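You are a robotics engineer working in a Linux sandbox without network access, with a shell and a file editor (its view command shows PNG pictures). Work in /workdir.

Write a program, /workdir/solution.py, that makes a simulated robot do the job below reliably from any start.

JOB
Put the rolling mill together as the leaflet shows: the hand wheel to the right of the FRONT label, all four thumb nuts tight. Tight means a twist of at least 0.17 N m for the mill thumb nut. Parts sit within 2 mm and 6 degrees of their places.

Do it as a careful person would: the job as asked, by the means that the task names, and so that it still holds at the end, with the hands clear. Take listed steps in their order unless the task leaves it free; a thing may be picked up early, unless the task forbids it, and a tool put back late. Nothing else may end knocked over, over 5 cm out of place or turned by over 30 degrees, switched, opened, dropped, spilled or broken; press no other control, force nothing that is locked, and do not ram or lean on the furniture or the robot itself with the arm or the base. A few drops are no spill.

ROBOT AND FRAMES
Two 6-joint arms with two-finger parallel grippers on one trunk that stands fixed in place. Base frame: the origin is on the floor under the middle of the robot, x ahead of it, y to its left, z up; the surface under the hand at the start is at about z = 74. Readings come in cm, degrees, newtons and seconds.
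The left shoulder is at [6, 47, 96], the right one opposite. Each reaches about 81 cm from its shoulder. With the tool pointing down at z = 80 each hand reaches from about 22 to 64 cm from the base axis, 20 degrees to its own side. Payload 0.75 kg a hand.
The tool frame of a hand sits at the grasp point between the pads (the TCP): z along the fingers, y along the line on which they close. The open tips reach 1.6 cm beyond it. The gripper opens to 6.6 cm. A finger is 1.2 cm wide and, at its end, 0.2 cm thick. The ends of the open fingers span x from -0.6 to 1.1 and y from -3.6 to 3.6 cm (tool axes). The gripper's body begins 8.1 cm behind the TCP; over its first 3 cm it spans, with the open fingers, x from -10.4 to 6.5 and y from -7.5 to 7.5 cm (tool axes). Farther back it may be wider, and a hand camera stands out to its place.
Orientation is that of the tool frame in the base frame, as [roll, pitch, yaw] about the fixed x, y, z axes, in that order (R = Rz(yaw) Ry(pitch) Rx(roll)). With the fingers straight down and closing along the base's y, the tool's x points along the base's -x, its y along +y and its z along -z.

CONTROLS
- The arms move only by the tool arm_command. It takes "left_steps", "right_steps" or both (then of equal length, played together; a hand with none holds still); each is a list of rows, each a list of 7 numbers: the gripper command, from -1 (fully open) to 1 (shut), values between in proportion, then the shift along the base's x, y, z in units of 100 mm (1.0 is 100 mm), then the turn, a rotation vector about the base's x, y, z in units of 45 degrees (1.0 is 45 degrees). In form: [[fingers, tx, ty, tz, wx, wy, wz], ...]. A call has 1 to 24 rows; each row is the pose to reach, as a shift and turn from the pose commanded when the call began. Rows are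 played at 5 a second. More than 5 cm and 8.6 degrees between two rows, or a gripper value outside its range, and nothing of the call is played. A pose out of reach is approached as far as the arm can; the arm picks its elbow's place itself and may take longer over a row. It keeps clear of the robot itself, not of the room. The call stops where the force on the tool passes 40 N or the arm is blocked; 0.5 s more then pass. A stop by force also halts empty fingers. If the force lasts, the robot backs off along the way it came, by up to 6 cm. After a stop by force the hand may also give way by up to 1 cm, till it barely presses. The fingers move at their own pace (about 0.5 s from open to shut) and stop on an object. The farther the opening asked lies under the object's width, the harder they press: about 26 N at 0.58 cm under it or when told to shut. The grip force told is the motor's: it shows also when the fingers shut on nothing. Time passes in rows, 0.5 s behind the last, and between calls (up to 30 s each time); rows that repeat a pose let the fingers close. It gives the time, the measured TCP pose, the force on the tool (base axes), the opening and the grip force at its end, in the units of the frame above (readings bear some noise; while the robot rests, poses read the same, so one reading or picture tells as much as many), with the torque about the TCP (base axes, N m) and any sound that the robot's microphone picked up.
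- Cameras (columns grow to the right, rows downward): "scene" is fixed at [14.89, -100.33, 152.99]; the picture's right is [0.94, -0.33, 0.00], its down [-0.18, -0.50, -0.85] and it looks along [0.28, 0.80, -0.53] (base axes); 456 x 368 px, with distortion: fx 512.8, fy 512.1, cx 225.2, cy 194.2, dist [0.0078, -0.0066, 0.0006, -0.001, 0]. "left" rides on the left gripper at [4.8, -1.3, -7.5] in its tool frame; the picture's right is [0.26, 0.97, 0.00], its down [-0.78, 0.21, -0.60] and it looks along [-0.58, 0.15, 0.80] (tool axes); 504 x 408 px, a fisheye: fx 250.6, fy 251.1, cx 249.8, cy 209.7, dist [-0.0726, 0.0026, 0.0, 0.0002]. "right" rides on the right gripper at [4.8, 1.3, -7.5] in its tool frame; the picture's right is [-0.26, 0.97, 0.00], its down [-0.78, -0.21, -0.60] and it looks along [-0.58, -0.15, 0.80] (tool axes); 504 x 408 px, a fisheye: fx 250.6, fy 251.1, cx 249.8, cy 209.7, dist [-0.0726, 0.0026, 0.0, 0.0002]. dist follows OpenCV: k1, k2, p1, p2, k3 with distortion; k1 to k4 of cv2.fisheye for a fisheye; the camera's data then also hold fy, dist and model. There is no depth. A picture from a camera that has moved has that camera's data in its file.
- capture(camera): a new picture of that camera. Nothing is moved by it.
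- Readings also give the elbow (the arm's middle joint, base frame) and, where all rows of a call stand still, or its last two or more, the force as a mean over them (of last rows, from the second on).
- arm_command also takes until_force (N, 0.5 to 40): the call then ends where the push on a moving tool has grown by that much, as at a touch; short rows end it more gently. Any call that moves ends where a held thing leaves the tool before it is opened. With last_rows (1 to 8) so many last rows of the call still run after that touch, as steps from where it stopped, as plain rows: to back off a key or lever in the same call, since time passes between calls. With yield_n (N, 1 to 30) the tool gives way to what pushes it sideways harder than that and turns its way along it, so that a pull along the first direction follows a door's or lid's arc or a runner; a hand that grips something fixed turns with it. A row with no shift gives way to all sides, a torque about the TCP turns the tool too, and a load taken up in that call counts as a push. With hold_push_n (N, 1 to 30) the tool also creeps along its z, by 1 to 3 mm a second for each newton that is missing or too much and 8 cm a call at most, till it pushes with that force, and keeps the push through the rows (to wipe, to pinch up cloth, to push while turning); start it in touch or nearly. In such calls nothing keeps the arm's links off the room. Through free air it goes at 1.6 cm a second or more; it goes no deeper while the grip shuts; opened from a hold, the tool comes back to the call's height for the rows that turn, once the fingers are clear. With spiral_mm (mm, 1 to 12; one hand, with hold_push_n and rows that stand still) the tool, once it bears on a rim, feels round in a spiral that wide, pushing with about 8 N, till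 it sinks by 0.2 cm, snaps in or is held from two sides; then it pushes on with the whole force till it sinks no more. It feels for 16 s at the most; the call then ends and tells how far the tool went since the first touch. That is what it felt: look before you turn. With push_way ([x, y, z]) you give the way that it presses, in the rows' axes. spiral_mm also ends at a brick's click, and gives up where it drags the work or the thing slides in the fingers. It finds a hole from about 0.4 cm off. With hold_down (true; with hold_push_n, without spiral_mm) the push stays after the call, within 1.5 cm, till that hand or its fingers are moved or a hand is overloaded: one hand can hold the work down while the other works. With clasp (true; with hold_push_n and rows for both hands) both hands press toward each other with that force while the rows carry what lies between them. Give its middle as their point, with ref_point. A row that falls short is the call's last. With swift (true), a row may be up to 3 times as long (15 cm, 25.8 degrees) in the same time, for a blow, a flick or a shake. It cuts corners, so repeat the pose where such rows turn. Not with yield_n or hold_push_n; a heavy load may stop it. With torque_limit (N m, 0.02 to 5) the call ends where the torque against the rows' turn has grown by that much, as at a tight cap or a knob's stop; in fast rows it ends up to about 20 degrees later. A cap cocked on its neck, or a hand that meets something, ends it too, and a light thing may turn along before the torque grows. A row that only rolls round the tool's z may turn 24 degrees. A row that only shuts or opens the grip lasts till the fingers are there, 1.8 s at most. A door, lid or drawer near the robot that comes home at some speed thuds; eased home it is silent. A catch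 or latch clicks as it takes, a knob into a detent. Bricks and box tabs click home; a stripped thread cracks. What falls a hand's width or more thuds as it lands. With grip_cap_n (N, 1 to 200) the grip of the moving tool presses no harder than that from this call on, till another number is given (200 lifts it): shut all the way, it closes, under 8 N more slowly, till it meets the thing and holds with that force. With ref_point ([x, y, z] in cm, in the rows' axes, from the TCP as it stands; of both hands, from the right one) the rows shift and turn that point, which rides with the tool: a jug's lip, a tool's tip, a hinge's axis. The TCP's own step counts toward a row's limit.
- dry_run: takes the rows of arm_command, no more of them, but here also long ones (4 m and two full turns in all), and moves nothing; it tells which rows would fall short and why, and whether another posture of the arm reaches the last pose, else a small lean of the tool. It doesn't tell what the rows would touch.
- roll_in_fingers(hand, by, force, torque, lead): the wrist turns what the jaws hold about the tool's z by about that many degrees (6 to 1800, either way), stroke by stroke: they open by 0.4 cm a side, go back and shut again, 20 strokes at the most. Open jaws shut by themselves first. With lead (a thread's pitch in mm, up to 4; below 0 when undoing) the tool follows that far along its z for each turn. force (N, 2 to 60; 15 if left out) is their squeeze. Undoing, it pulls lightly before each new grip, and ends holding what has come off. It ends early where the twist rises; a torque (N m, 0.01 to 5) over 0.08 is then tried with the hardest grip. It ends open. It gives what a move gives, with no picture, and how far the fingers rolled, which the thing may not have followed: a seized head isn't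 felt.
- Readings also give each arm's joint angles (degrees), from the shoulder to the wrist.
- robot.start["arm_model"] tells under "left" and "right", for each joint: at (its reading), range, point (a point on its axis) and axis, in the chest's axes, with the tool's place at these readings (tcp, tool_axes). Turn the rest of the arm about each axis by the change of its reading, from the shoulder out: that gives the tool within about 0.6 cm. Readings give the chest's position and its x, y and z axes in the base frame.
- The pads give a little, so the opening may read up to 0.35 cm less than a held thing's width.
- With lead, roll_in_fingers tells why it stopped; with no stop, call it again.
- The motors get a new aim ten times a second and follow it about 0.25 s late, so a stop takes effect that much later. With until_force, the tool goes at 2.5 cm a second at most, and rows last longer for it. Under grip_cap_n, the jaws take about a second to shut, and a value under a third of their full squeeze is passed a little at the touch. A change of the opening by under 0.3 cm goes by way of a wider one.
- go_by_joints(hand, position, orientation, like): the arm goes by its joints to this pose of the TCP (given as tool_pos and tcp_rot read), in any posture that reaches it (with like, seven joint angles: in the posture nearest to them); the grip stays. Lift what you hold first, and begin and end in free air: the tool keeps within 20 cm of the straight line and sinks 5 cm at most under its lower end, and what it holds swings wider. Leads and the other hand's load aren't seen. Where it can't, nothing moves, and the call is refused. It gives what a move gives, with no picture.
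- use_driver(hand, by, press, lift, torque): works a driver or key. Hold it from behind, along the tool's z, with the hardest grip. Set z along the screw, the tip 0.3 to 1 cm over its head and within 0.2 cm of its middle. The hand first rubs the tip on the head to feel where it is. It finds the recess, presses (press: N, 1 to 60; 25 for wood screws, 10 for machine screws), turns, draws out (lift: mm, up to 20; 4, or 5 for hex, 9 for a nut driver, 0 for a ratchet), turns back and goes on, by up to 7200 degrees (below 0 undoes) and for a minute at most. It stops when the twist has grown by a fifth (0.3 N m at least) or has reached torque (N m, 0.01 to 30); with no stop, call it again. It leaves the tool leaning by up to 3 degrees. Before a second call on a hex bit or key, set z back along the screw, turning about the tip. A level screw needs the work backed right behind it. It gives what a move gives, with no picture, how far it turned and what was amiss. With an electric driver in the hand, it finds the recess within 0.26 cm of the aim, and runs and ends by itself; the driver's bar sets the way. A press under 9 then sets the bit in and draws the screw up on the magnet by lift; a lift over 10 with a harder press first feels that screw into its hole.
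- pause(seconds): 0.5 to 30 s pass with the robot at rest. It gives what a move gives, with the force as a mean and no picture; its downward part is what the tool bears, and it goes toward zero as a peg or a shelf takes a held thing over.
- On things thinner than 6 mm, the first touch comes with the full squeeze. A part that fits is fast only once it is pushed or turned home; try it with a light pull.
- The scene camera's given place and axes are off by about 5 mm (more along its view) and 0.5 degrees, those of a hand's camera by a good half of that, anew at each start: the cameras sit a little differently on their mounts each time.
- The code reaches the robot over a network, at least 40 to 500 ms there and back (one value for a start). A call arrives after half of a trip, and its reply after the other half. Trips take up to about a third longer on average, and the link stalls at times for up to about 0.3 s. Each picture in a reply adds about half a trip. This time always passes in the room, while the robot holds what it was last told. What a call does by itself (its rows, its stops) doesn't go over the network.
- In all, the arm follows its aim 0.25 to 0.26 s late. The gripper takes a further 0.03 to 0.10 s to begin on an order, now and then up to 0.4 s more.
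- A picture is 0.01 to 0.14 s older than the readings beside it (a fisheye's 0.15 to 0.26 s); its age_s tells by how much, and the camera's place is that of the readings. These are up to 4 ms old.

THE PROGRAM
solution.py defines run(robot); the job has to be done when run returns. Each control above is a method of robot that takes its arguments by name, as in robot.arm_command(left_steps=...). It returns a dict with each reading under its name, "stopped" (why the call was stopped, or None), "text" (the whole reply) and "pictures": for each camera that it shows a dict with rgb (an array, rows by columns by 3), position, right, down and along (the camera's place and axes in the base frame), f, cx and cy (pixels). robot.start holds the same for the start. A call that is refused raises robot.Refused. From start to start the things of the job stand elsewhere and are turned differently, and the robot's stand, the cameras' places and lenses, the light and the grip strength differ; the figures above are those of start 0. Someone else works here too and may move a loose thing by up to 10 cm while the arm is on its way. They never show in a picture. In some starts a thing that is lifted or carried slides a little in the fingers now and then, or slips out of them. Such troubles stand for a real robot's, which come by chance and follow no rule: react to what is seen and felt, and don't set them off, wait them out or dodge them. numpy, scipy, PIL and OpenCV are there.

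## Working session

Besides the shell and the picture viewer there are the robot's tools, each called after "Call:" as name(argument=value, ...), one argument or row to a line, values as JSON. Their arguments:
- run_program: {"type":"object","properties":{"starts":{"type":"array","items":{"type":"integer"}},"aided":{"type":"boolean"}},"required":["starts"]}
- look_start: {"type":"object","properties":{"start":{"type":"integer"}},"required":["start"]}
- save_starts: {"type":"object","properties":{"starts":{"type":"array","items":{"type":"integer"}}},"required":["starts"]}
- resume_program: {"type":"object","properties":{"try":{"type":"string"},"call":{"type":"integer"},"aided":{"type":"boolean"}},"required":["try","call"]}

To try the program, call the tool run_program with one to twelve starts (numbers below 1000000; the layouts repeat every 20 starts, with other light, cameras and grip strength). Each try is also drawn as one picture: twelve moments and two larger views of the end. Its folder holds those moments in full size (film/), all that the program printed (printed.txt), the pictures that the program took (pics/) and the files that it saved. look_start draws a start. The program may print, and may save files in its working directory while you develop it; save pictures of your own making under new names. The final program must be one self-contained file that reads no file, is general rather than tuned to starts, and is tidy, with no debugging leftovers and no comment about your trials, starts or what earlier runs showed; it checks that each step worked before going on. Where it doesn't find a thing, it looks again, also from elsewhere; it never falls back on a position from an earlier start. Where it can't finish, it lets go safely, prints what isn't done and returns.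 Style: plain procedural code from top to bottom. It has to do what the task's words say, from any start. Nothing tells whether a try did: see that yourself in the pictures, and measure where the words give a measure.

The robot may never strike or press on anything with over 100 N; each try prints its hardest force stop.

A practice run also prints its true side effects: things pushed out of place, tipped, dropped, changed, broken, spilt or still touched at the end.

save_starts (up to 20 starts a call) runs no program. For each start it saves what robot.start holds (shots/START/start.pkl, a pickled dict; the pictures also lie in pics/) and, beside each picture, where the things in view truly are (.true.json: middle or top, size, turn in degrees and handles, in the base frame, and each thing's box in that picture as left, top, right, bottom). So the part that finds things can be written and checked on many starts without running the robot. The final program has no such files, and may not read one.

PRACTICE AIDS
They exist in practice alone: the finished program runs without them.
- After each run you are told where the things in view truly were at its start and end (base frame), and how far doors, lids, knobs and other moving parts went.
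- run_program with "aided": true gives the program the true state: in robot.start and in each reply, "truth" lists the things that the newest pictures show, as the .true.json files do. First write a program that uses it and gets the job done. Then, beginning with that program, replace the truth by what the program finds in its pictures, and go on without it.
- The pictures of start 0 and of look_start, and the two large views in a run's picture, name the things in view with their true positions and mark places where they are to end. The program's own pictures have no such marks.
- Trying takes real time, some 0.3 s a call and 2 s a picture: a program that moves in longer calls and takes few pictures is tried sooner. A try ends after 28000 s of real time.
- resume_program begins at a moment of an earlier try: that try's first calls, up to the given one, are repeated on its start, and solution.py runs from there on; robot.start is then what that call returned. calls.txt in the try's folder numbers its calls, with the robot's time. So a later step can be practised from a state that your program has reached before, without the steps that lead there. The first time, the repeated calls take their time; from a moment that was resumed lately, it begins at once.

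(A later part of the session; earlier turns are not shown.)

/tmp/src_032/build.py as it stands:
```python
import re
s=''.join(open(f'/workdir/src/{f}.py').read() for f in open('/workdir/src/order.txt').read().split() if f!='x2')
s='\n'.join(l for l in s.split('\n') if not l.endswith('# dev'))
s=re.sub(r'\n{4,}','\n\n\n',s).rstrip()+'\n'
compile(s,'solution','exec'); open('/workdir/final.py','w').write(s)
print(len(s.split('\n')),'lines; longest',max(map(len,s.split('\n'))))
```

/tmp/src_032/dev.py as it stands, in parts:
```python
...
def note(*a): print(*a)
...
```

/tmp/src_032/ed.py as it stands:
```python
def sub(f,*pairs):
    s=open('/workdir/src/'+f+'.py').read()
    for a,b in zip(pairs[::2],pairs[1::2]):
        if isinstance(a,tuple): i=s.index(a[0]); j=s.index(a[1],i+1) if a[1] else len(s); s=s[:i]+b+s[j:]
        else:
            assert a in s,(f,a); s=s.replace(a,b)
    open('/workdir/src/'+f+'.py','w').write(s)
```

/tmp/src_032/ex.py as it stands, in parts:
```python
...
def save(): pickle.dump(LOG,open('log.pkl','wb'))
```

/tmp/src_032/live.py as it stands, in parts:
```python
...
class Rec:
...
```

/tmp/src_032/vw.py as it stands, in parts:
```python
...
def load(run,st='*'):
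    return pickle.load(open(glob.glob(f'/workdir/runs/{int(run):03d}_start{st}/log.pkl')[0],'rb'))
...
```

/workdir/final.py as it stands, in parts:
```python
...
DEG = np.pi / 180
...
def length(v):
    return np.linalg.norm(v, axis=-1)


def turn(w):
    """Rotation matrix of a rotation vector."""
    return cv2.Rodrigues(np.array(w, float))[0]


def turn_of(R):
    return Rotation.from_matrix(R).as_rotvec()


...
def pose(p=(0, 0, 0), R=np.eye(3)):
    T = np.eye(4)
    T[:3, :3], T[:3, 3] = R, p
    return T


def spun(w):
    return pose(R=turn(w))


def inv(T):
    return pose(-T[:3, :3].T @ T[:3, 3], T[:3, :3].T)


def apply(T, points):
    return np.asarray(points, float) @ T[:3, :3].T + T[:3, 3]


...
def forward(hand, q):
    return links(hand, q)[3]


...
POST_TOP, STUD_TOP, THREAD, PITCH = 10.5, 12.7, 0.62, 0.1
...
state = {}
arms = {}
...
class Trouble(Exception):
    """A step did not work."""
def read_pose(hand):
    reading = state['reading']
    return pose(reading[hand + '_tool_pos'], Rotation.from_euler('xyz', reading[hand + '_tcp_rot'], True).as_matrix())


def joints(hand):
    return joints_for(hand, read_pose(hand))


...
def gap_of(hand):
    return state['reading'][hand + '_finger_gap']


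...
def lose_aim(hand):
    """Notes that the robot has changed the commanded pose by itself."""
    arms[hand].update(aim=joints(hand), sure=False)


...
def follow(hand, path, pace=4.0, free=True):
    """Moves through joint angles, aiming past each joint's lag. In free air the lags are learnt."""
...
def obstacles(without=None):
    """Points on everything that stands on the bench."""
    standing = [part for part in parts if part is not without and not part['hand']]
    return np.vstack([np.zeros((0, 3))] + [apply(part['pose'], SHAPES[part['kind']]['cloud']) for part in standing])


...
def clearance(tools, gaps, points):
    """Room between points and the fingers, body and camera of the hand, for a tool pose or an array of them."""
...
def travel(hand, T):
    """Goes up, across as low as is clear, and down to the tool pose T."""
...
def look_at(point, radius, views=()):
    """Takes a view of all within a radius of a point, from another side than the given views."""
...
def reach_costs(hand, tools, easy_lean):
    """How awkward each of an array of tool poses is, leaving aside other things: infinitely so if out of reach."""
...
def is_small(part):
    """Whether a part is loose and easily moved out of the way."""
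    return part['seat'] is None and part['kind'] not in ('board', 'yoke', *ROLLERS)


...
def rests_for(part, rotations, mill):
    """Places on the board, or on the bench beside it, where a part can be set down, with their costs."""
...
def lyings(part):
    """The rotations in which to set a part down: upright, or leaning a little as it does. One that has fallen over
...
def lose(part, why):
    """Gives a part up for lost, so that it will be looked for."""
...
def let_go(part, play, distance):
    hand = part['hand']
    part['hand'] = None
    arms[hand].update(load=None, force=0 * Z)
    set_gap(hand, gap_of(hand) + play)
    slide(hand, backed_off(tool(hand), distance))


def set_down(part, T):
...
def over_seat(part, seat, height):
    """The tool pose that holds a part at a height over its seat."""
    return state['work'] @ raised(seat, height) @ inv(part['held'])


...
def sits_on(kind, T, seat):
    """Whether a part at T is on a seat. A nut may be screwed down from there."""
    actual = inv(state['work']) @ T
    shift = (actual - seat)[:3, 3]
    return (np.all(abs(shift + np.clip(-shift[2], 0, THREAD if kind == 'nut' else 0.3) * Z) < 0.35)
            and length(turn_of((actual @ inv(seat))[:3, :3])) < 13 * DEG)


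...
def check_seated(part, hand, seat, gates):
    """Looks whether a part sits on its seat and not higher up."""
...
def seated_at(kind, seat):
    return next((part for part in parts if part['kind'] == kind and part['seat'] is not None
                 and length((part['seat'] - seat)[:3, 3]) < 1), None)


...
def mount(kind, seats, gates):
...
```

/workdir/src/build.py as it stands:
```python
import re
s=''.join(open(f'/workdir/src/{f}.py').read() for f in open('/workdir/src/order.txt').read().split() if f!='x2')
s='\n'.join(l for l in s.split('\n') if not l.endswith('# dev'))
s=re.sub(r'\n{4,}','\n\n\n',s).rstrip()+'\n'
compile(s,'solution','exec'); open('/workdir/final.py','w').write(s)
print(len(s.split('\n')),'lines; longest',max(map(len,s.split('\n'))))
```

Call:
resume_program(
  try="033_start168",
  call=889,
  aided=true,
)

```text
start 168: the program ran to its end; ended at 1490 s after 3 calls; force stops 1, the hardest at 43 N; side effects: mill frame was pushed out of place; mill handle is still touched; mill nut is still touched; picture: runs/037_start168/film.png
truly, at the start (base frame, cm): bronze bearing block middle [35.6, 17.9, 75.6], turned 146.0 degrees; bronze bearing block middle [44.5, 29.4, 75.6], turned 85.0 degrees; hand wheel roller middle [55.4, 23.1, 77.9], turned -90.0 degrees; double bearing block middle [39.7, 42.5, 75.5], turned -163.0 degrees; double bearing block middle [57.0, 34.7, 75.9], turned -180.0 degrees; plain roller middle [62.7, 24.0, 77.9], turned -90.0 degrees; blue bearing cap middle [38.5, -13.6, 76.0], turned -111.0 degrees; blue bearing cap middle [47.2, 40.3, 75.2], turned 1.0 degrees; mill yoke middle [61.1, -13.6, 77.1], turned 133.0 degrees; adjusting gear middle [43.2, -25.3, 75.8], turned -113.0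 degrees; adjusting gear middle [54.5, -31.4, 75.0], turned 156.0 degrees; gap handle middle [32.8, 0.9, 76.4], turned 118.0 degrees; mill thumb nut middle [40.0, 9.0, 75.5], turned -90.0 degrees; mill thumb nut middle [40.0, 3.2, 75.5], turned -90.0 degrees; mill thumb nut middle [40.0, -2.6, 75.5], turned -90.0 degrees; mill thumb nut middle [40.0, -8.4, 75.5], turned -90.0 degrees
truly, at the end (base frame, cm): bronze bearing block middle [39.7, 14.0, 79.0], turned -88.0 degrees; hand wheel roller middle [39.9, 8.8, 79.7], turned -88.0 degrees; double bearing block middle [39.7, 14.0, 81.3], turned -88.0 degrees; double bearing block middle [40.0, 5.5, 81.3], turned -88.0 degrees; plain roller middle [39.9, 9.8, 82.8], turned -88.0 degrees; blue bearing cap middle [40.0, 5.6, 84.1], turned 92.0 degrees; blue bearing cap middle [39.7, 13.9, 84.1], turned 92.0 degrees; mill yoke middle [39.9, 9.7, 86.7], turned 92.0 degrees; adjusting gear middle [40.0, 5.4, 87.4], turned -156.0 degrees; adjusting gear middle [39.7, 13.9, 87.4], turned 127.0 degrees; gap handle middle [48.0, 22.4, 81.2], turned 118.0 degrees; mill thumb nut middle [35.4, 13.8, 86.9], turned -111.0 degrees; mill thumb nut middle [44.0, 14.1, 86.9], turned -115.0 degrees; mill thumb nut middle [44.3, 5.7, 86.9], turned -163.0 degrees; mill thumb nut middle [35.7, 5.4, 86.9], turned 152.0 degrees; mill frame middle [39.8, 9.8, 81.1], turned -88.0 degrees
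clock: 1489.1
left_tool_pos: [48.18, 21.83, 81.54]
left_tcp_rot: [-177.3, -25.0, 118.1]
left_force: [-1.7, 0.8, 2.1]
left_wrist_torque: [-0.5, 0.05, -0.06]
left_finger_gap: 1.5
left_finger_force: 33.5
left_joint angles: [34.4, 55.7, 0.0, 50.5, -8.9, 97.4, -26.2]
left_elbow: [29.2, 31.1, 107.99]
right_tool_pos: [30.24, -44.18, 99.35]
right_tcp_rot: [179.6, 0.9, -174.8]
right_force: [0.2, -0.4, 0.6]
right_wrist_torque: [-0.01, 0.0, -0.05]
right_finger_gap: 6.58
right_finger_force: 0.1
right_joint angles: [6.3, -20.8, 0.0, 124.0, 0.4, 75.9, 1.0]
right_elbow: [0.92, -47.6, 126.21]
left joints allow a turn about the tool's z of: [150.0, -200.0]
chest position: [-0.02, -0.01, 95.98]
chest axes: [[1.0, 0.0, 0.0001], [0.0, 1.0, 0.0], [-0.0001, 0.0, 1.0]]
stops so far: 1, the hardest at 43 N
stopped in row 3 (left hand): the force on the tool passed its limit at 43 N (the readings are from after the stop); the commanded pose is now the measured one
left [{'name': 'adjusting gear', 'centre': [40.0, 5.4, 87.4], 'size': [5.3, 5.3, 2.0], 'yaw': -156.0, 'tilt': 0, 'foot_top_z': [86.4, 88.4]}, {'name': 'adjusting gear', 'centre': [39.7, 13.9, 87.4], 'size': [5.3, 5.3, 2.0], 'yaw': 127.0, 'tilt': 0, 'foot_top_z': [86.4, 88.4]}, {'name': 'gap handle', 'centre': [48.0, 22.4, 81.2], 'size': [6.8, 4.1, 4.8], 'yaw': 118.0, 'tilt': 2, 'foot_top_z': [78.7, 83.7]}]
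right [{'name': 'adjusting gear', 'centre': [40.0, 5.4, 87.4], 'size': [5.3, 5.3, 2.0], 'yaw': -156.0, 'tilt': 0, 'foot_top_z': [86.4, 88.4]}, {'name': 'adjusting gear', 'centre': [39.7, 13.9, 87.4], 'size': [5.3, 5.3, 2.0], 'yaw': 127.0, 'tilt': 0, 'foot_top_z': [86.4, 88.4]}, {'name': 'gap handle', 'centre': [48.0, 22.4, 81.2], 'size': [6.8, 4.1, 4.8], 'yaw': 118.0, 'tilt': 2, 'foot_top_z': [78.7, 83.7]}]
scene [{'name': 'adjusting gear', 'centre': [40.0, 5.4, 87.4], 'size': [5.3, 5.3, 2.0], 'yaw': -156.0, 'tilt': 0, 'foot_top_z': [86.4, 88.4]}, {'name': 'adjusting gear', 'centre': [39.7, 13.9, 87.4], 'size': [5.3, 5.3, 2.0], 'yaw': 127.0, 'tilt': 0, 'foot_top_z': [86.4, 88.4]}, {'name': 'gap handle', 'centre': [48.0, 22.4, 81.2], 'size': [6.8, 4.1, 4.8], 'yaw': 118.0, 'tilt': 2, 'foot_top_z': [78.7, 83.7]}]
```

```bash
cd /workdir; python3 -c "
from PIL import Image
a=[Image.open(f'runs/037_start168/my_{c}.png') for c in ('left','scene')]
W=Image.new('RGB',(504+456,408)); W.paste(a[0],(0,0)); W.paste(a[1].crop((60,60,288,244)).resize((456,368),Image.BICUBIC),(504,0)); W.save('v/a.png')"
```

```text
(no output)
```

View /workdir/v/a.png

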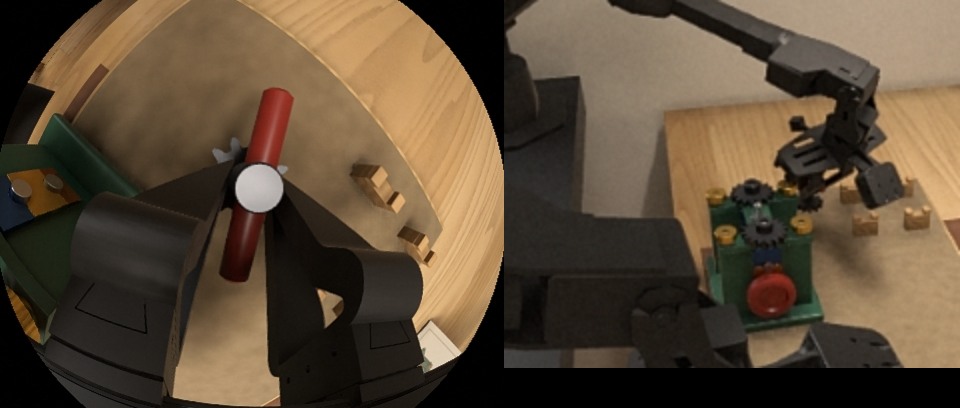

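```bash
cd /workdir; cat runs/0[23]*_start*/out.txt | grep '!!' | sed 's/^\[[0-9]* [0-9]*s\] *!! //; s/-\?[0-9][0-9.]*/N/g; s/left\|right/H/g' | sort | uniq -c | sort -rn | cut -c1-260 | head -24
```

```text
    295 arm_command stopped in row N (H hand): the torque grew by the amount asked; the commanded pose is now the measured one []
     60 arm_command stopped in row N (H hand): the force on the tool passed its limit at N N (the readings are from after the stop); the commanded pose is now the mea []
     25 arm_command  ["H hand out of reach, approached as far as the arm can: row N (row N: the arm would meet the robot's body; short by N cm and N degrees)"]
     22 arm_command stopped in row N (H hand): the held thing H the tool; the commanded pose is now the measured one []
     19 arm_command  ['heard: thud']
     10 arm_command  ['H hand out of reach, approached as far as the arm can: row N (row N: the arm is stretched; short by N cm and N degrees)']
      5 arm_command stopped in row N (H hand): the force on the tool passed its limit at N N (the readings are from after the stop); the commanded pose is now the me []
      3 arm_command stopped in row N (H hand): the arm was blocked; the commanded pose is now the measured one []
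      1 arm_command stopped in row N (H hand): the held thing H the tool; the commanded pose is now the measured one ['heard: thud']
```

```bash
cd /workdir/src; cat ed.py; cat > e1.py <<'E'
from ed import sub
sub('p5_motion', '''def follow(hand, path, pace=4.0, free=True):
    """Moves through joint angles, aiming past each joint's lag. In free air the lags are learnt."""
''', '''def follow(hand, path, pace=4.0, free=True, again=True):
    """Moves through joint angles, aiming past each joint's lag. In free air the lags are learnt, and a wide miss is made good."""
''', '''    if free and arm['sure']:
        surprise''', '''    wide = length((forward(hand, last) - read_pose(hand))[:3, 3])  # dev
    if free and wide > 0.7: note('WIDE %.2f' % wide, (joints(hand) - last) / DEG, last / DEG, state['reading'][hand + '_force'])  # dev
    if free and again and length((forward(hand, last) - read_pose(hand))[:3, 3]) > 1.2:
        lose_aim(hand)
        return follow(hand, [last], pace, again=False)
    if free and arm['sure']:
        surprise''')
sub('p7_sight', '''    reaches = (12,''', '''    starts += [start @ spun(Z * s * 7.5 * DEG) for start in starts for s in (1, -1) if kind == 'gear']
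    reaches = (12,''')
sub('pa_steps', '''turn(Z * 1.5 * DEG * np.sin(1.4 * angle)))''', '''turn(Z * wiggle * np.sin(1.4 * angle)))''',
'''    pivot = pose(apply(middle, foot))
''', '''    pivot, wiggle = pose(apply(middle, foot)), (5.5 if part['kind'] == 'handle' else 1.5) * DEG
''',
'''    """Whether a part at T is on a seat. A nut may be screwed down from there."""''',
'''    """Whether a part at T is on a seat. A nut may be screwed down from there, and teeth have to stand so that they mesh."""''',
'''< 13 * DEG)''', '''< (4.5 if kind in ('gear', 'handle') else 13) * DEG)''',
'''    if found['score'] < 0.24 or not sits_on(part['kind'], found['pose'], seat):
        lose(part, 'is not seen on its seat')
    part['pose'] = found['pose']
''', '''    if found['score'] < 0.24:
        lose(part, 'is not seen on its seat')
    part['pose'] = found['pose']
    if not sits_on(part['kind'], part['pose'], seat):
        lose(part, 'does not sit right')
''',
'''    let_go(part, PLAY, 4.5)
''', '''    let_go(part, PLAY, 4.5)


def put_back(part):
    """Sets a held part down on the bench: where it was taken if the hand has room there, else on free ground."""
    hand, points, part['pose'] = part['hand'], obstacles(), part['taken']
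    rests = [(part['taken'], -REGRIP_COST if part['taken'][2, 3] < BOARD + 3.6 else np.inf)]
    if is_small(part):
        rests += rests_for(part, lyings(part), state['work'])
    tools = np.array([T @ inv(part['held']) for T, _ in rests])
    costs = reach_costs(hand, tools, 35) + [cost for _, cost in rests]
    roomy = (k for k in np.argsort(costs) if costs[k] < np.inf and clearance(tools[k], gap_of(hand) + PLAY, points)[0] > 0.3)
    set_down(part, rests[next(roomy, 0)][0])
''',
'''    raise Trouble(f'the {kind} cannot be brought to the mill')
''', '''    raise Trouble(f'the {kind} cannot be brought to the mill')


def mesh(kind, seats, gates):
    """Mounts the handle. If that has failed before, the gears are looked at first, as they may have turned."""
    for _, gear_seats, gear_gates in STEPS[-3:-1]:
        mount('gear', gear_seats, gear_gates)
        if state['tries']:
            gear = seated_at('gear', gear_seats[0])
            check_seated(gear, look_at(gear['pose'][:3, 3], 3)['hand'], gear_seats[0], gear_gates)
    mount(kind, seats, gates)
''')
sub('pb_run', "set_down(arm['load'], arm['load']['taken'])", "put_back(arm['load'])",
'''*nuts, *mounts[-3:],
            ('putting''', '''*nuts, *mounts[-3:-1],
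            ('mounting the handle', mesh, *STEPS[-1]), ('putting''')
E
python3 e1.py; cat pb_run.py | sed -n '/^def run/,$p'; cat sol_stress.py
```

```text
def sub(f,*pairs):
    s=open('/workdir/src/'+f+'.py').read()
    for a,b in zip(pairs[::2],pairs[1::2]):
        if isinstance(a,tuple): i=s.index(a[0]); j=s.index(a[1],i+1) if a[1] else len(s); s=s[:i]+b+s[j:]
        else:
            assert a in s,(f,a); s=s.replace(a,b)
    open('/workdir/src/'+f+'.py','w').write(s)
def run(robot):
    begin(robot)
    mounts = [(f'mounting a {step[0]}', mount, *step) for step in STEPS]
    nuts = [('tightening a nut', tighten, *STEPS[k]) for k in (9, 12, 10, 11)]
    jobs = [('finding the parts', survey), ('drawing the frame near', fetch_mill), *mounts[:-3], *nuts, *mounts[-3:-1],
            ('mounting the handle', mesh, *STEPS[-1]), ('putting the mill back', return_mill)]
    for k, (_, *job) in enumerate(jobs):
        if k < FIRST[0]: continue  # dev
        if not attempt(*job):
            print('Not done: ' + ', '.join(name for name, *_ in jobs[k:]) + '.')
            note('GAVE UP', k)  # dev
            attempt(recover)
            break
        checkpoint(k)  # dev
    else:
        print('The mill is assembled.')
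    for hand in SIDE:
        attempt(park, hand)
exec(open('/workdir/src/live.py').read())
whole=run
rng=np.random.default_rng(START); DROP=[0]
real_play,real_travel=play,travel
def travel(hand,T):
    load=arms[hand]['load']
    DROP[0]=bool(load) and START!=168 and state['tries']==0 and rng.random()<{'gear':.7,'handle':.8,'nut':.4}.get(load['kind'],.3)
    try: real_travel(hand,T)
    finally: DROP[0]=0
def play(hand,aims,**o):
    if DROP[0] and len(aims)>4:
        DROP[0]=0; arm=arms[hand]; load=arm['load']; k=int(rng.integers(2,max(3,min(len(aims)-4,20)))); rec=state['robot']
        class W:
            def arm_command(s,**kw):
                for r in kw[hand+'_steps'][k:]: r[0]=-1
                return rec.arm_command(**kw)
        state['robot']=W(); real_play(hand,aims[:k+3]); state['robot']=rec
        note('DROPPED',load['kind'],k,len(aims),brief(held_pose(load))[:3]); return real_play(hand,[arm['aim']]*3)
    return real_play(hand,aims,**o)
real_near=search_near
def search_near(kind):
    real_near(kind); p={'kind':kind,'pose':state['last seen'][kind]*[[1],[1],[0],[1]]+pose(75*Z)-np.eye(4)}
    note('LANDED',kind,true_of(p),'missing',missing(kind),brief(parts[-1]['pose'])[:3],round(tilt_of(parts[-1]['pose'])/DEG))
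def run(robot):
  try: whole(Rec(robot))
  except Exception: note(traceback.format_exc())
  finally: save()
```

```bash
cd /workdir/src; cat > e1.py <<'E'
from ed import sub
sub('pa_steps', ('''    actual = inv(state['work']) @ T
    shift = (actual - seat)[:3, 3]
    return (np.all''', '\n\n\ndef note_seat'), '''    actual = inv(state['work']) @ T
    shift, angles = (actual - seat)[:3, 3], turn_of((actual @ inv(seat))[:3, :3]) / DEG
    return (np.all(abs(shift + np.clip(-shift[2], 0, THREAD if kind == 'nut' else 0.3) * Z) < 0.35)
            and np.all(abs(angles) < (13, 13, 4.5 if kind in ('gear', 'handle') else 13)))''')
E
python3 e1.py; cat > sol_stress2.py <<'E'
exec(open('/workdir/src/live.py').read())
whole=run
rng=np.random.default_rng(START)
real_insert=insert
def insert(part,seat,gates):
    if START%2 and state['tries']==0:
        k=part['kind']
        if k=='gear' and rng.random()<.7:
            a=rng.choice([-1,1])*rng.uniform(6,11); note('DROPPED: gear turned',a); return real_insert(part,seat@spun(Z*a*DEG),gates)
        if rng.random()<(.9 if k=='handle' else .25):
            travel(part['hand'],over_seat(part,seat,gates[0]+1.6)); raise Trouble('DROPPED: made up')
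        if rng.random()<.2:
            note('DROPPED: desync'); arms[part['hand']]['aim']=arms[part['hand']]['aim']+np.array([1.5,1.5,0,0,0,0])*DEG
    real_insert(part,seat,gates)
def run(robot):
  try: whole(Rec(robot))
  except Exception: note(traceback.format_exc())
  finally: save()
E
python3 build.py; cp sol_stress2.py ../solution.py; python3 -m pyflakes ../final.py 2>&1 | head
```

```text
2076 lines; longest 135
python3.13: No module named pyflakes
```

Call:
run_program(
  starts=[200,201,203,204,205,206],
)

```text
start 200: the program ran to its end; ended at 1651 s after 933 calls; force stops 0; side effects: none; picture: runs/038_start200/film.png
truly, at the start (base frame, cm): bronze bearing block middle [35.1, 28.9, 75.6], turned -172.0 degrees; bronze bearing block middle [51.6, 34.9, 74.8], turned 74.0 degrees; hand wheel roller middle [55.4, 23.1, 77.9], turned -90.0 degrees; double bearing block middle [40.4, 28.2, 76.3], turned 121.0 degrees; double bearing block middle [59.8, 36.6, 75.5], turned -94.0 degrees; plain roller middle [62.7, 24.0, 77.9], turned -90.0 degrees; blue bearing cap middle [47.0, 15.2, 76.0], turned 28.0 degrees; blue bearing cap middle [72.6, 27.3, 75.2], turned -128.0 degrees; mill yoke middle [65.5, -18.4, 76.5], turned 170.0 degrees; adjusting gear middle [42.8, -15.4, 75.8], turned -89.0 degrees; adjusting gear middle [51.8, -28.1, 75.6], turned 18.0 degrees; gap handle middle [32.9, -4.1, 76.4], turned 97.0 degrees; mill thumb nut middle [40.1, 20.6, 75.5], turned 104.0 degrees; mill thumb nut middle [40.0, 3.2, 75.5], turned -90.0 degrees; mill thumb nut middle [40.1, -1.7, 75.5], turned -130.0 degrees; mill thumb nut middle [40.0, -8.4, 75.5], turned -90.0 degrees
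truly, at the end (base frame, cm): hand wheel roller middle [52.6, 2.3, 79.7], turned -94.0 degrees; double bearing block middle [52.3, -0.9, 81.3], turned 86.0 degrees; plain roller middle [52.6, 3.3, 82.8], turned -94.0 degrees; blue bearing cap middle [52.3, -0.9, 84.1], turned 86.0 degrees; mill yoke middle [52.7, 3.3, 86.7], turned -93.0 degrees; adjusting gear middle [52.4, -0.9, 87.4], turned -127.0 degrees; adjusting gear middle [52.9, 7.5, 87.4], turned 143.0 degrees; gap handle middle [52.7, 3.3, 88.8], turned 87.0 degrees; mill thumb nut middle [48.6, 7.7, 86.9], turned 67.0 degrees; mill thumb nut middle [57.2, 7.2, 86.9], turned -122.0 degrees; mill thumb nut middle [56.7, -1.2, 86.9], turned 68.0 degrees; mill thumb nut middle [48.1, -0.7, 86.9], turned -129.0 degrees
The mill is assembled.

start 201: the program ran to its end; ended at 2494 s after 1353 calls; force stops 0; side effects: none; picture: runs/038_start201/film.png
truly, at the start (base frame, cm): bronze bearing block middle [35.2, -3.4, 75.6], turned 102.0 degrees; bronze bearing block middle [51.2, 39.7, 74.8], turned 23.0 degrees; hand wheel roller middle [55.4, 23.1, 77.9], turned -90.0 degrees; double bearing block middle [33.0, 6.9, 75.9], turned 85.0 degrees; double bearing block middle [70.0, 18.2, 75.2], turned -169.0 degrees; plain roller middle [62.7, 24.0, 77.9], turned -90.0 degrees; blue bearing cap middle [37.5, 14.8, 76.0], turned -145.0 degrees; blue bearing cap middle [51.4, 34.1, 75.7], turned 17.0 degrees; mill yoke middle [58.6, -19.3, 77.1], turned -160.0 degrees; adjusting gear middle [44.3, 17.7, 75.8], turned -63.0 degrees; adjusting gear middle [44.5, -29.9, 75.0], turned 111.0 degrees; gap handle middle [35.8, -28.3, 76.9], turned -7.0 degrees; mill thumb nut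 middle [40.0, 9.0, 75.5], turned -90.0 degrees; mill thumb nut middle [40.0, 3.2, 75.5], turned -90.0 degrees; mill thumb nut middle [40.0, -2.6, 75.5], turned -90.0 degrees; mill thumb nut middle [38.9, -8.6, 75.5], turned 172.0 degrees
truly, at the end (base frame, cm): plain roller middle [52.9, 2.9, 82.8], turned -93.0 degrees; blue bearing cap middle [53.1, 7.1, 84.1], turned -93.0 degrees; mill yoke middle [53.0, 3.0, 86.7], turned -93.0 degrees; adjusting gear middle [52.8, -1.2, 87.4], turned -82.0 degrees; adjusting gear middle [53.2, 7.2, 87.4], turned -126.0 degrees; gap handle middle [53.0, 3.0, 88.8], turned -92.0 degrees; mill thumb nut middle [57.5, 6.9, 86.9], turned -178.0 degrees; mill thumb nut middle [48.9, 7.4, 86.9], turned -103.0 degrees; mill thumb nut middle [57.0, -1.5, 86.9], turned -172.0 degrees; mill thumb nut middle [48.5, -1.0, 86.9], turned 117.0 degrees
Trying again, because DROPPED: made up.
Trying again, because DROPPED: made up.
Trying again, because DROPPED: made up.
Trying again, because DROPPED: made up.
Trying again, because DROPPED: made up.
Trying again, because the gear does not sit right.
Trying again, because the gear is not where it was.
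Trying again, because a gear was not found.
Trying again, because the gear does not sit right.
The mill is assembled.

start 203: the program ran to its end; ended at 2426 s after 1278 calls; force stops 0; side effects: none; picture: runs/038_start203/film.png
truly, at the start (base frame, cm): bronze bearing block middle [42.9, 37.7, 74.8], turned 54.0 degrees; bronze bearing block middle [44.9, 18.8, 75.6], turned 0.0 degrees; hand wheel roller middle [55.4, 23.1, 77.9], turned -90.0 degrees; double bearing block middle [34.6, 24.4, 76.0], turned 75.0 degrees; double bearing block middle [50.5, 41.6, 75.5], turned -24.0 degrees; plain roller middle [62.7, 24.0, 77.9], turned -90.0 degrees; blue bearing cap middle [35.4, -1.7, 76.0], turned -163.0 degrees; blue bearing cap middle [68.5, 20.4, 75.6], turned -28.0 degrees; mill yoke middle [62.9, -13.3, 77.1], turned 6.0 degrees; adjusting gear middle [33.7, -13.9, 75.5], turned -3.0 degrees; adjusting gear middle [50.2, -32.5, 75.0], turned -44.0 degrees; gap handle middle [46.8, -22.3, 77.2], turned 95.0 degrees; mill thumb nut middle [38.1, 14.1, 75.5], turned -27.0 degrees; mill thumb nut middle [39.4, 5.1, 75.5], turned -38.0 degrees; mill thumb nut middle [40.0, -2.6, 75.5], turned -90.0 degrees; mill thumb nut middle [40.0, -8.4, 75.5], turned -90.0 degrees
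truly, at the end (base frame, cm): mill yoke middle [53.3, 2.7, 86.7], turned 85.0 degrees; adjusting gear middle [52.9, -1.4, 87.4], turned -129.0 degrees; adjusting gear middle [53.6, 6.9, 87.4], turned 74.0 degrees; gap handle middle [53.2, 2.7, 88.8], turned 84.0 degrees; mill thumb nut middle [57.9, 6.4, 86.9], turned -103.0 degrees; mill thumb nut middle [49.3, 7.2, 86.9], turned 180.0 degrees; mill thumb nut middle [57.1, -1.9, 86.9], turned -85.0 degrees; mill thumb nut middle [48.5, -1.2, 86.9], turned -133.0 degrees
Trying again, because the nut is not where it was.
Trying again, because DROPPED: made up.
Trying again, because DROPPED: made up.
Trying again, because DROPPED: made up.
Trying again, because DROPPED: made up.
Trying again, because DROPPED: made up.
Trying again, because DROPPED: made up.
Trying again, because the nut is not where it was.
Trying again, because the gear does not sit right.
Trying again, because DROPPED: made up.
The mill is assembled.

start 204: the program ran to its end; ended at 104 s after 110 calls; force stops 0; side effects: none; picture: runs/038_start204/film.png
truly, at the start (base frame, cm): bronze bearing block middle [30.1, 32.3, 75.6], turned 133.0 degrees; bronze bearing block middle [63.0, 33.2, 75.2], turned 178.0 degrees; hand wheel roller middle [50.4, 28.1, 77.9], turned -90.0 degrees; double bearing block middle [56.1, 39.7, 75.9], turned -73.0 degrees; double bearing block middle [26.9, 25.7, 75.5], turned 3.0 degrees; plain roller middle [57.7, 29.0, 77.9], turned -90.0 degrees; blue bearing cap middle [54.5, -3.4, 76.0], turned -120.0 degrees; blue bearing cap middle [30.2, 39.6, 75.6], turned -61.0 degrees; mill yoke middle [47.8, -22.4, 76.3], turned -79.0 degrees; adjusting gear middle [29.5, 10.9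, 75.7], turned -85.0 degrees; adjusting gear middle [27.6, -3.8, 75.4], turned 66.0 degrees; gap handle middle [34.1, -17.4, 77.2], turned 53.0 degrees; mill thumb nut middle [34.9, 16.8, 75.5], turned -148.0 degrees; mill thumb nut middle [35.0, 8.2, 75.5], turned -90.0 degrees; mill thumb nut middle [35.0, 2.4, 75.5], turned -90.0 degrees; mill thumb nut middle [35.0, -3.4, 75.5], turned -90.0 degrees
truly, at the end (base frame, cm): bronze bearing block middle [30.1, 32.3, 75.6], turned 133.0 degrees; bronze bearing block middle [63.0, 33.2, 75.2], turned 178.0 degrees; hand wheel roller middle [50.4, 28.1, 77.9], turned -90.0 degrees; double bearing block middle [56.1, 39.7, 75.9], turned -73.0 degrees; double bearing block middle [26.9, 25.7, 75.5], turned 3.0 degrees; plain roller middle [57.7, 29.0, 77.9], turned -90.0 degrees; blue bearing cap middle [54.5, -3.4, 76.0], turned -120.0 degrees; blue bearing cap middle [30.2, 39.6, 75.6], turned -61.0 degrees; mill yoke middle [47.8, -22.4, 76.3], turned -79.0 degrees; adjusting gear middle [29.5, 10.9, 75.7], turned -85.0 degrees; adjusting gear middle [27.6, -3.8, 75.4], turned 66.0 degrees; gap handle middle [34.1, -17.4, 77.2], turned 53.0 degrees; mill thumb nut middle [34.9, 16.8, 75.5], turned -148.0 degrees; mill thumb nut middle [35.0, 8.2, 75.5], turned -90.0 degrees; mill thumb nut middle [35.0, 2.4, 75.5], turned -90.0 degrees; mill thumb nut middle [35.0, -3.4, 75.5], turned -90.0 degrees
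Trying again, because row 1 steps farther than a row can; nothing moved.
Trying again, because row 1 steps farther than a row can; nothing moved.
Trying again, because row 1 steps farther than a row can; nothing moved.
Trying again, because row 1 steps farther than a row can; nothing moved.
Trying again, because row 1 steps farther than a row can; nothing moved.
Trying again, because row 1 steps farther than a row can; nothing moved.
Trying again, because row 1 steps farther than a row can; nothing moved.
Trying again, because row 1 steps farther than a row can; nothing moved.
Trying again, because row 1 steps farther than a row can; nothing moved.
Not done: finding the parts, drawing the frame near, mounting a bronze, mounting a bronze, mounting a wheel, mounting a double, mounting a double, mounting a roller, mounting a cap, mounting a cap, mounting a yoke, mounting a nut, mounting a nut, mounting a nut, mounting a nut, tightening a nut, tightening a nut, tightening a nut, tightening a nut, mounting a gear, mounting a gear, mounting the handle, putting the mill back.
Trying again, because row 1 steps farther than a row can; nothing moved.
Trying again, because row 1 steps farther than a row can; nothing moved.
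Trying again, because row 1 steps farther than a row can; nothing moved.
Trying again, because row 1 steps farther than a row can; nothing moved.
Trying again, because row 1 steps farther than a row can; nothing moved.
Trying again, because row 1 steps farther than a row can; nothing moved.
Trying again, because row 1 steps farther than a row can; nothing moved.
Trying again, because row 1 steps farther than a row can; nothing moved.
Trying again, because row 1 steps farther than a row can; nothing moved.

start 205: the program ran to its end; ended at 1990 s after 1188 calls; force stops 0; side effects: none; picture: runs/038_start205/film.png
truly, at the start (base frame, cm): bronze bearing block middle [30.9, 31.4, 75.6], turned 143.0 degrees; bronze bearing block middle [43.8, 22.2, 75.6], turned -76.0 degrees; hand wheel roller middle [50.4, 28.1, 77.9], turned -90.0 degrees; double bearing block middle [63.5, 32.0, 75.9], turned 166.0 degrees; double bearing block middle [28.3, 17.1, 76.0], turned -56.0 degrees; plain roller middle [57.7, 29.0, 77.9], turned -90.0 degrees; blue bearing cap middle [28.1, 7.8, 75.6], turned 157.0 degrees; blue bearing cap middle [61.5, 9.9, 76.0], turned -26.0 degrees; mill yoke middle [55.6, -21.8, 76.4], turned 122.0 degrees; adjusting gear middle [34.0, -25.4, 75.0], turned -118.0 degrees; adjusting gear middle [61.6, -6.6, 75.8], turned 92.0 degrees; gap handle middle [31.3, -15.9, 77.2], turned -156.0 degrees; mill thumb nut middle [35.5, 23.8, 75.5], turned 73.0 degrees; mill thumb nut middle [35.0, 8.2, 75.5], turned -90.0 degrees; mill thumb nut middle [35.0, 2.4, 75.5], turned -90.0 degrees; mill thumb nut middle [35.0, -3.4, 75.5], turned -90.0 degrees
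truly, at the end (base frame, cm): hand wheel roller middle [48.3, 7.1, 79.7], turned -92.0 degrees; double bearing block middle [48.4, 12.3, 81.3], turned 89.0 degrees; double bearing block middle [48.2, 3.9, 81.3], turned -92.0 degrees; plain roller middle [48.3, 8.1, 82.8], turned -91.0 degrees; blue bearing cap middle [48.2, 3.9, 84.1], turned -92.0 degrees; mill yoke middle [48.3, 8.2, 86.7], turned -92.0 degrees; adjusting gear middle [48.4, 12.4, 87.4], turned -103.0 degrees; adjusting gear middle [48.1, 4.0, 87.4], turned 122.0 degrees; gap handle middle [48.2, 8.2, 88.8], turned -91.0 degrees; mill thumb nut middle [52.7, 12.2, 86.9], turned 33.0 degrees; mill thumb nut middle [44.1, 12.4, 86.9], turned -137.0 degrees; mill thumb nut middle [52.5, 3.8, 86.9], turned -76.0 degrees; mill thumb nut middle [43.9, 4.0, 86.9], turned 131.0 degrees
Trying again, because the nut is not where it was.
Trying again, because the cap slipped from the fingers.
Trying again, because the nut slipped from the fingers.
Trying again, because DROPPED: made up.
Trying again, because the gear does not sit right.
Trying again, because the gear does not sit right.
Trying again, because the handle sits badly in the fingers.
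The mill is assembled.

start 206: the program ran to its end; ended at 1976 s after 1033 calls; force stops 0; side effects: none; picture: runs/038_start206/film.png
truly, at the start (base frame, cm): bronze bearing block middle [41.2, 23.3, 75.6], turned 58.0 degrees; bronze bearing block middle [46.2, 32.4, 75.6], turned 125.0 degrees; hand wheel roller middle [55.4, 23.1, 77.9], turned -90.0 degrees; double bearing block middle [33.8, 22.1, 76.0], turned -111.0 degrees; double bearing block middle [59.9, 34.8, 75.9], turned 63.0 degrees; plain roller middle [62.7, 24.0, 77.9], turned -90.0 degrees; blue bearing cap middle [45.9, 17.5, 76.0], turned 175.0 degrees; blue bearing cap middle [70.6, 25.3, 75.2], turned -137.0 degrees; mill yoke middle [62.3, -21.1, 77.1], turned -165.0 degrees; adjusting gear middle [32.7, -17.2, 75.4], turned -43.0 degrees; adjusting gear middle [34.6, -3.9, 75.7], turned 89.0 degrees; gap handle middle [50.3, -22.4, 77.2], turned -45.0 degrees; mill thumb nut middle [40.0, 9.0, 75.5], turned -90.0 degrees; mill thumb nut middle [40.0, 3.2, 75.5], turned -90.0 degrees; mill thumb nut middle [40.0, -2.6, 75.5], turned -90.0 degrees; mill thumb nut middle [40.5, -11.0, 75.5], turned -33.0 degrees
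truly, at the end (base frame, cm): hand wheel roller middle [51.9, 1.8, 79.7], turned -103.0 degrees; double bearing block middle [51.2, -1.3, 81.3], turned -103.0 degrees; plain roller middle [52.1, 2.8, 82.8], turned -103.0 degrees; blue bearing cap middle [51.2, -1.3, 84.1], turned -103.0 degrees; mill yoke middle [52.2, 2.8, 86.7], turned -102.0 degrees; adjusting gear middle [53.1, 6.9, 87.4], turned -1.0 degrees; adjusting gear middle [51.3, -1.3, 87.4], turned 89.0 degrees; gap handle middle [52.2, 2.9, 88.8], turned -103.0 degrees; mill thumb nut middle [48.8, 7.8, 86.9], turned -120.0 degrees; mill thumb nut middle [57.2, 5.9, 86.9], turned -104.0 degrees; mill thumb nut middle [55.4, -2.3, 86.9], turned -110.0 degrees; mill thumb nut middle [47.0, -0.4, 86.9], turned -77.0 degrees
Trying again, because the nut is not where it was.
Trying again, because the handle slipped from the fingers.
The mill is assembled.
```

```bash
cd /workdir; ./lg 38 204 0 40 | head -24; grep -c WIDE runs/038_*/out.txt; cd src; python3 - <<'E'
import pickle,numpy as np
L=pickle.load(open('/workdir/runs/038_start204/log.pkl','rb'))
for i,e in enumerate(L[:30]):
    if e['kind']=='move':
        r=e['r']; h='left' if 'left_steps' in e['k'] or e['k'].get('hand')=='left' else 'right'
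        print(i+1,e['name'][:2],h,r[h+'_tool_pos'],r[h+'_joint angles'], len(e['k'].get(h+'_steps',[])))
E
```

```text
10 !! arm_command ['right hand out of reach, approached as far as the arm can: row 3 (row 3: joint 3 at its end (1 is at the shoulder); short by 1.3 cm and .0 degrees)']
10 TROUBLE row 1 steps farther than a row can; nothing moved
18 !! arm_command ['right hand out of reach, approached as far as the arm can: row 3 (row 3: joint 3 at its end (1 is at the shoulder); short by 1.3 cm and .0 degrees)']
18 TROUBLE row 1 steps farther than a row can; nothing moved
26 !! arm_command ['right hand out of reach, approached as far as the arm can: row 3 (row 3: joint 3 at its end (1 is at the shoulder); short by 1.2 cm and .0 degrees)']
26 TROUBLE row 1 steps farther than a row can; nothing moved
34 !! arm_command ['right hand out of reach, approached as far as the arm can: row 3 (row 3: joint 3 at its end (1 is at the shoulder); short by 1.2 cm and .0 degrees)']
34 TROUBLE row 1 steps farther than a row can; nothing moved
runs/038_start200/out.txt:9
runs/038_start201/out.txt:13
runs/038_start203/out.txt:9
runs/038_start204/out.txt:0
runs/038_start205/out.txt:31
runs/038_start206/out.txt:9
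1 go left [32.01, 34.3, 108.68] [26.0, -12.2, 0.0, 98.3, 0.1, 95.3, 26.0] 0
2 go right [34.94, 0.74, 97.23] [58.8, 62.7, 0.0, 2.2, 0.1, 117.2, 58.2] 0
3 ar left [30.89, 44.03, 99.46] [7.0, -19.4, 0.0, 122.7, -0.2, 76.2, 0.3] 7
4 ar left [30.88, 44.04, 99.47] [6.9, -19.6, 0.0, 122.8, -0.2, 75.9, 0.2] 2
6 ar left [30.9, 44.07, 99.48] [6.9, -19.7, 0.0, 122.9, -0.2, 75.8, 0.1] 2
8 ar left [30.85, 44.1, 99.45] [6.7, -19.7, 0.0, 122.9, -0.1, 75.9, -0.1] 2
10 ar right [35.66, 0.28, 96.85] [57.9, 63.0, 0.0, 2.3, 0.0, 117.3, 57.3] 24
11 ar left [30.87, 44.11, 99.43] [6.7, -19.8, 0.0, 123.0, -0.1, 75.8, -0.1] 2
13 ar left [30.82, 44.08, 99.42] [6.6, -19.8, 0.0, 123.0, 0.0, 75.8, -0.2] 2
15 ar left [30.8, 44.15, 99.42] [6.6, -19.8, 0.0, 123.0, -0.1, 75.9, -0.2] 2
17 go right [35.62, 0.17, 96.87] [57.9, 63.1, 0.0, 2.2, 0.0, 117.6, 57.3] 0
18 ar right [36.31, -0.42, 96.52] [56.9, 63.2, 0.0, 2.8, 0.1, 117.7, 56.4] 24
19 ar left [30.84, 44.17, 99.39] [6.6, -19.8, 0.0, 123.0, -0.1, 75.8, -0.2] 2
21 ar left [30.8, 44.14, 99.38] [6.6, -19.8, 0.0, 123.1, 0.0, 75.8, -0.2] 2
23 ar left [30.84, 44.14, 99.37] [6.6, -19.8, 0.0, 123.1, 0.0, 75.7, -0.2] 2
25 go right [36.32, -0.51, 96.69] [56.9, 63.2, 0.0, 2.2, 0.1, 118.1, 56.4] 0
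26 ar right [37.07, -1.02, 95.91] [55.9, 63.4, 0.0, 3.7, 0.2, 117.6, 55.6] 24
27 ar left [30.76, 44.15, 99.35] [6.5, -19.8, 0.0, 123.1, 0.1, 75.8, -0.3] 2
29 ar left [30.75, 44.29, 99.36] [6.5, -19.8, 0.0, 123.2, -0.3, 75.8, -0.3] 2
```

```bash
cd /workdir; python3 - <<'E'
import pickle,numpy as np,glob
np.set_printoptions(precision=0,suppress=True,linewidth=200)
for s in range(20):
    r=pickle.load(open(f'shots/{s}/start.pkl','rb'))
    print(s,*[np.array(r[h+k]) for h in ('left','right') for k in ('_tool_pos','_joint angles')])
print([ (j['range']) for j in r['arm_model']['right']['joints']] if 'joints' in r['arm_model']['right'] else r['arm_model']['right'].keys())
E
ls -d runs/*start{4,24,44,64,104,184}* 2>/dev/null
```

```text
0 [ 45.  33. 102.] [20. 11.  0. 84.  0. 86. 19.] [ 34.  -8. 100.] [54. 27.  0. 62.  0. 92. 54.]
1 [ 37.  19. 100.] [42. 13.  0. 83.  0. 85. 42.] [ 33. -12. 103.] [52. 18.  0. 71. -0. 91. 52.]
2 [ 39.  39. 110.] [14. -2.  0. 84.  0. 99. 14.] [ 35.  -4. 102.] [ 56.  36.   0.  44.   0. 102.  55.]
3 [ 35.  23. 108.] [40.  5.  0. 81.  0. 95. 40.] [ 28.  -6. 105.] [62. 23.  0. 60.  0. 99. 61.]
4 [ 44.  35. 102.] [18.  9.  0. 86.  0. 86. 18.] [35. -2. 98.] [57. 42.  0. 40.  0. 99. 57.]
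5 [ 40.  32. 109.] [24.  3.  0. 81.  0. 97. 24.] [35. -6. 98.] [55. 32.  0. 59.  0. 91. 55.]
6 [ 33.  26. 108.] [38. -2.  0. 88.  0. 95. 38.] [34. -8. 98.] [54. 27.  0. 67.  0. 88. 54.]
7 [ 35.  23. 106.] [39.  3.  0. 86.  0. 92. 39.] [ 28.  -6. 104.] [62. 23.  0. 61.  0. 97. 61.]
8 [ 31.  18. 110.] [ 50.   6.   0.  75.   0. 100.  50.] [ 33. -11. 104.] [52. 19.  0. 67.  0. 95. 52.]
9 [ 32.  15. 105.] [51. 11.  0. 79.  0. 92. 50.] [ 35.  -6. 102.] [55. 30.  0. 53.  0. 98. 54.]
10 [ 46.  37. 102.] [14. 12.  0. 83.  0. 87. 14.] [35. -0. 98.] [ 58.  48.   0.  30.   0. 103.  58.]
11 [ 36.  21. 102.] [41.  9.  0. 85.  0. 87. 41.] [ 34. -10. 102.] [53. 23.  0. 67.  0. 92. 53.]
12 [ 36.  28. 107.] [32. -1.  0. 88.  0. 94. 32.] [ 35.  -2. 100.] [ 57.  42.   0.  36.   0. 103.  56.]
13 [ 31.  18. 107.] [50.  5.  0. 82.  0. 94. 50.] [ 34. -10. 102.] [53. 23.  0. 66.  0. 92. 53.]
14 [ 36.  22. 102.] [40.  7.  0. 88.  0. 85. 40.] [34. -9. 98.] [54. 25.  0. 70. -0. 87. 54.]
15 [ 41.  31. 103.] [24.  7.  0. 88.  0. 86. 24.] [35. -3. 98.] [56. 37.  0. 49.  0. 95. 56.]
16 [ 38.  26. 102.] [33.  6.  0. 90.  0. 85. 33.] [35. -6. 98.] [55. 32.  0. 59.  0. 91. 55.]
17 [ 34.  24. 108.] [39.  1.  0. 85. -0. 95. 39.] [34. -9. 98.] [54. 24.  0. 71.  0. 86. 53.]
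18 [ 35.  29. 107.] [32. -2.  0. 91.  0. 92. 32.] [ 28.  -6. 107.] [ 62.  25.   0.  52.   0. 104.  61.]
19 [ 31.  33. 103.] [ 30. -13.   0. 110.   0.  84.  30.] [29.  2. 98.] [65. 42.  0. 40.  0. 99. 65.]
dict_keys(['at', 'range', 'point', 'axis', 'slides', 'tcp', 'tool_axes'])
runs/007_start47
runs/010_start24
runs/014_start104
runs/023_start43
runs/023_start44
runs/023_start44
runs/025_start43
runs/025_start44
runs/025_start44
runs/026_start43
runs/027_start43
runs/028_start43
runs/029_start43
runs/030_start64
runs/035_start184
```

```bash
cd /workdir; for s in 200 201 203 205 206; do echo "$s: $(grep WIDE runs/038_start$s/out.txt | awk '{printf "%s:%s ", substr($1,2), $4}')"; done; for s in 201 203 205 206; do echo == $s; ./lg 38 $s | grep -E "TROUBLE|DROPPED|RETRY" | cut -c1-60 | tr '\n' ';'; echo; done
```

```text
200: 63:0.73 104:0.91 373:0.80 393:0.72 405:1.06 429:0.83 540:0.77 785:0.72 800:0.72 
201: 69:0.84 97:0.97 126:0.99 444:1.45 521:0.72 524:0.84 540:0.92 555:0.78 582:0.81 962:0.85 987:6.12 989:6.59 1231:0.70 
203: 93:0.91 105:0.88 548:0.76 552:0.75 577:0.75 681:0.73 1023:0.73 1133:0.71 1155:0.77 
205: 196:1.10 198:0.92 234:0.88 236:2.31 238:1.18 249:0.71 281:0.88 283:0.93 285:0.72 313:0.79 314:1.19 315:1.32 317:1.17 319:1.14 426:1.22 428:1.37 435:0.71 443:1.18 526:0.98 550:0.85 647:0.74 914:0.77 919:0.98 944:0.87 990:0.73 1071:0.98 1072:0.93 1088:0.73 1102:0.72 1111:1.21 1113:1.09 
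206: 280:0.99 282:0.80 287:0.76 433:0.97 452:1.06 568:0.99 809:0.90 849:0.75 889:0.95 
== 201
320 TROUBLE DROPPED: made up;443 DROPPED: desync;473 TROUBLE DROPPED: made up;558 TROUBLE DROPPED: made up;606 TROUBLE DROPPED: made up;647 TROUBLE DROPPED: made up;684 RETRY;961 DROPPED: gear turned -8.53339692239565;976 TROUBLE the gear does not sit right;990 TROUBLE the gear is not where it was;1054 TROUBLE a gear was not found;1120 DROPPED: gear turned -8.860360429568036;1132 RETRY;1151 TROUBLE the gear does not sit right;1213 RETRY;
== 203
102 TROUBLE the nut is not where it was;210 TROUBLE DROPPED: made up;257 TROUBLE DROPPED: made up;414 TROUBLE DROPPED: made up;476 TROUBLE DROPPED: made up;567 TROUBLE DROPPED: made up;640 TROUBLE DROPPED: made up;683 TROUBLE the nut is not where it was;752 RETRY;1031 DROPPED: gear turned -9.724201288295866;1049 TROUBLE the gear does not sit right;1095 TROUBLE DROPPED: made up;
== 205
71 TROUBLE the nut is not where it was;195 DROPPED: desync;235 DROPPED: desync;280 DROPPED: desync;406 TROUBLE the cap slipped from the fingers;566 TROUBLE the nut slipped from the fingers;639 TROUBLE DROPPED: made up;920 DROPPED: gear turned 10.981756265400886;941 TROUBLE the gear does not sit right;1004 DROPPED: gear turned 10.726770959956653;1022 TROUBLE the gear does not sit right;1068 TROUBLE the handle sits badly in the fingers;
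== 206
102 TROUBLE the nut is not where it was;864 TROUBLE the handle slipped from the fingers;
```

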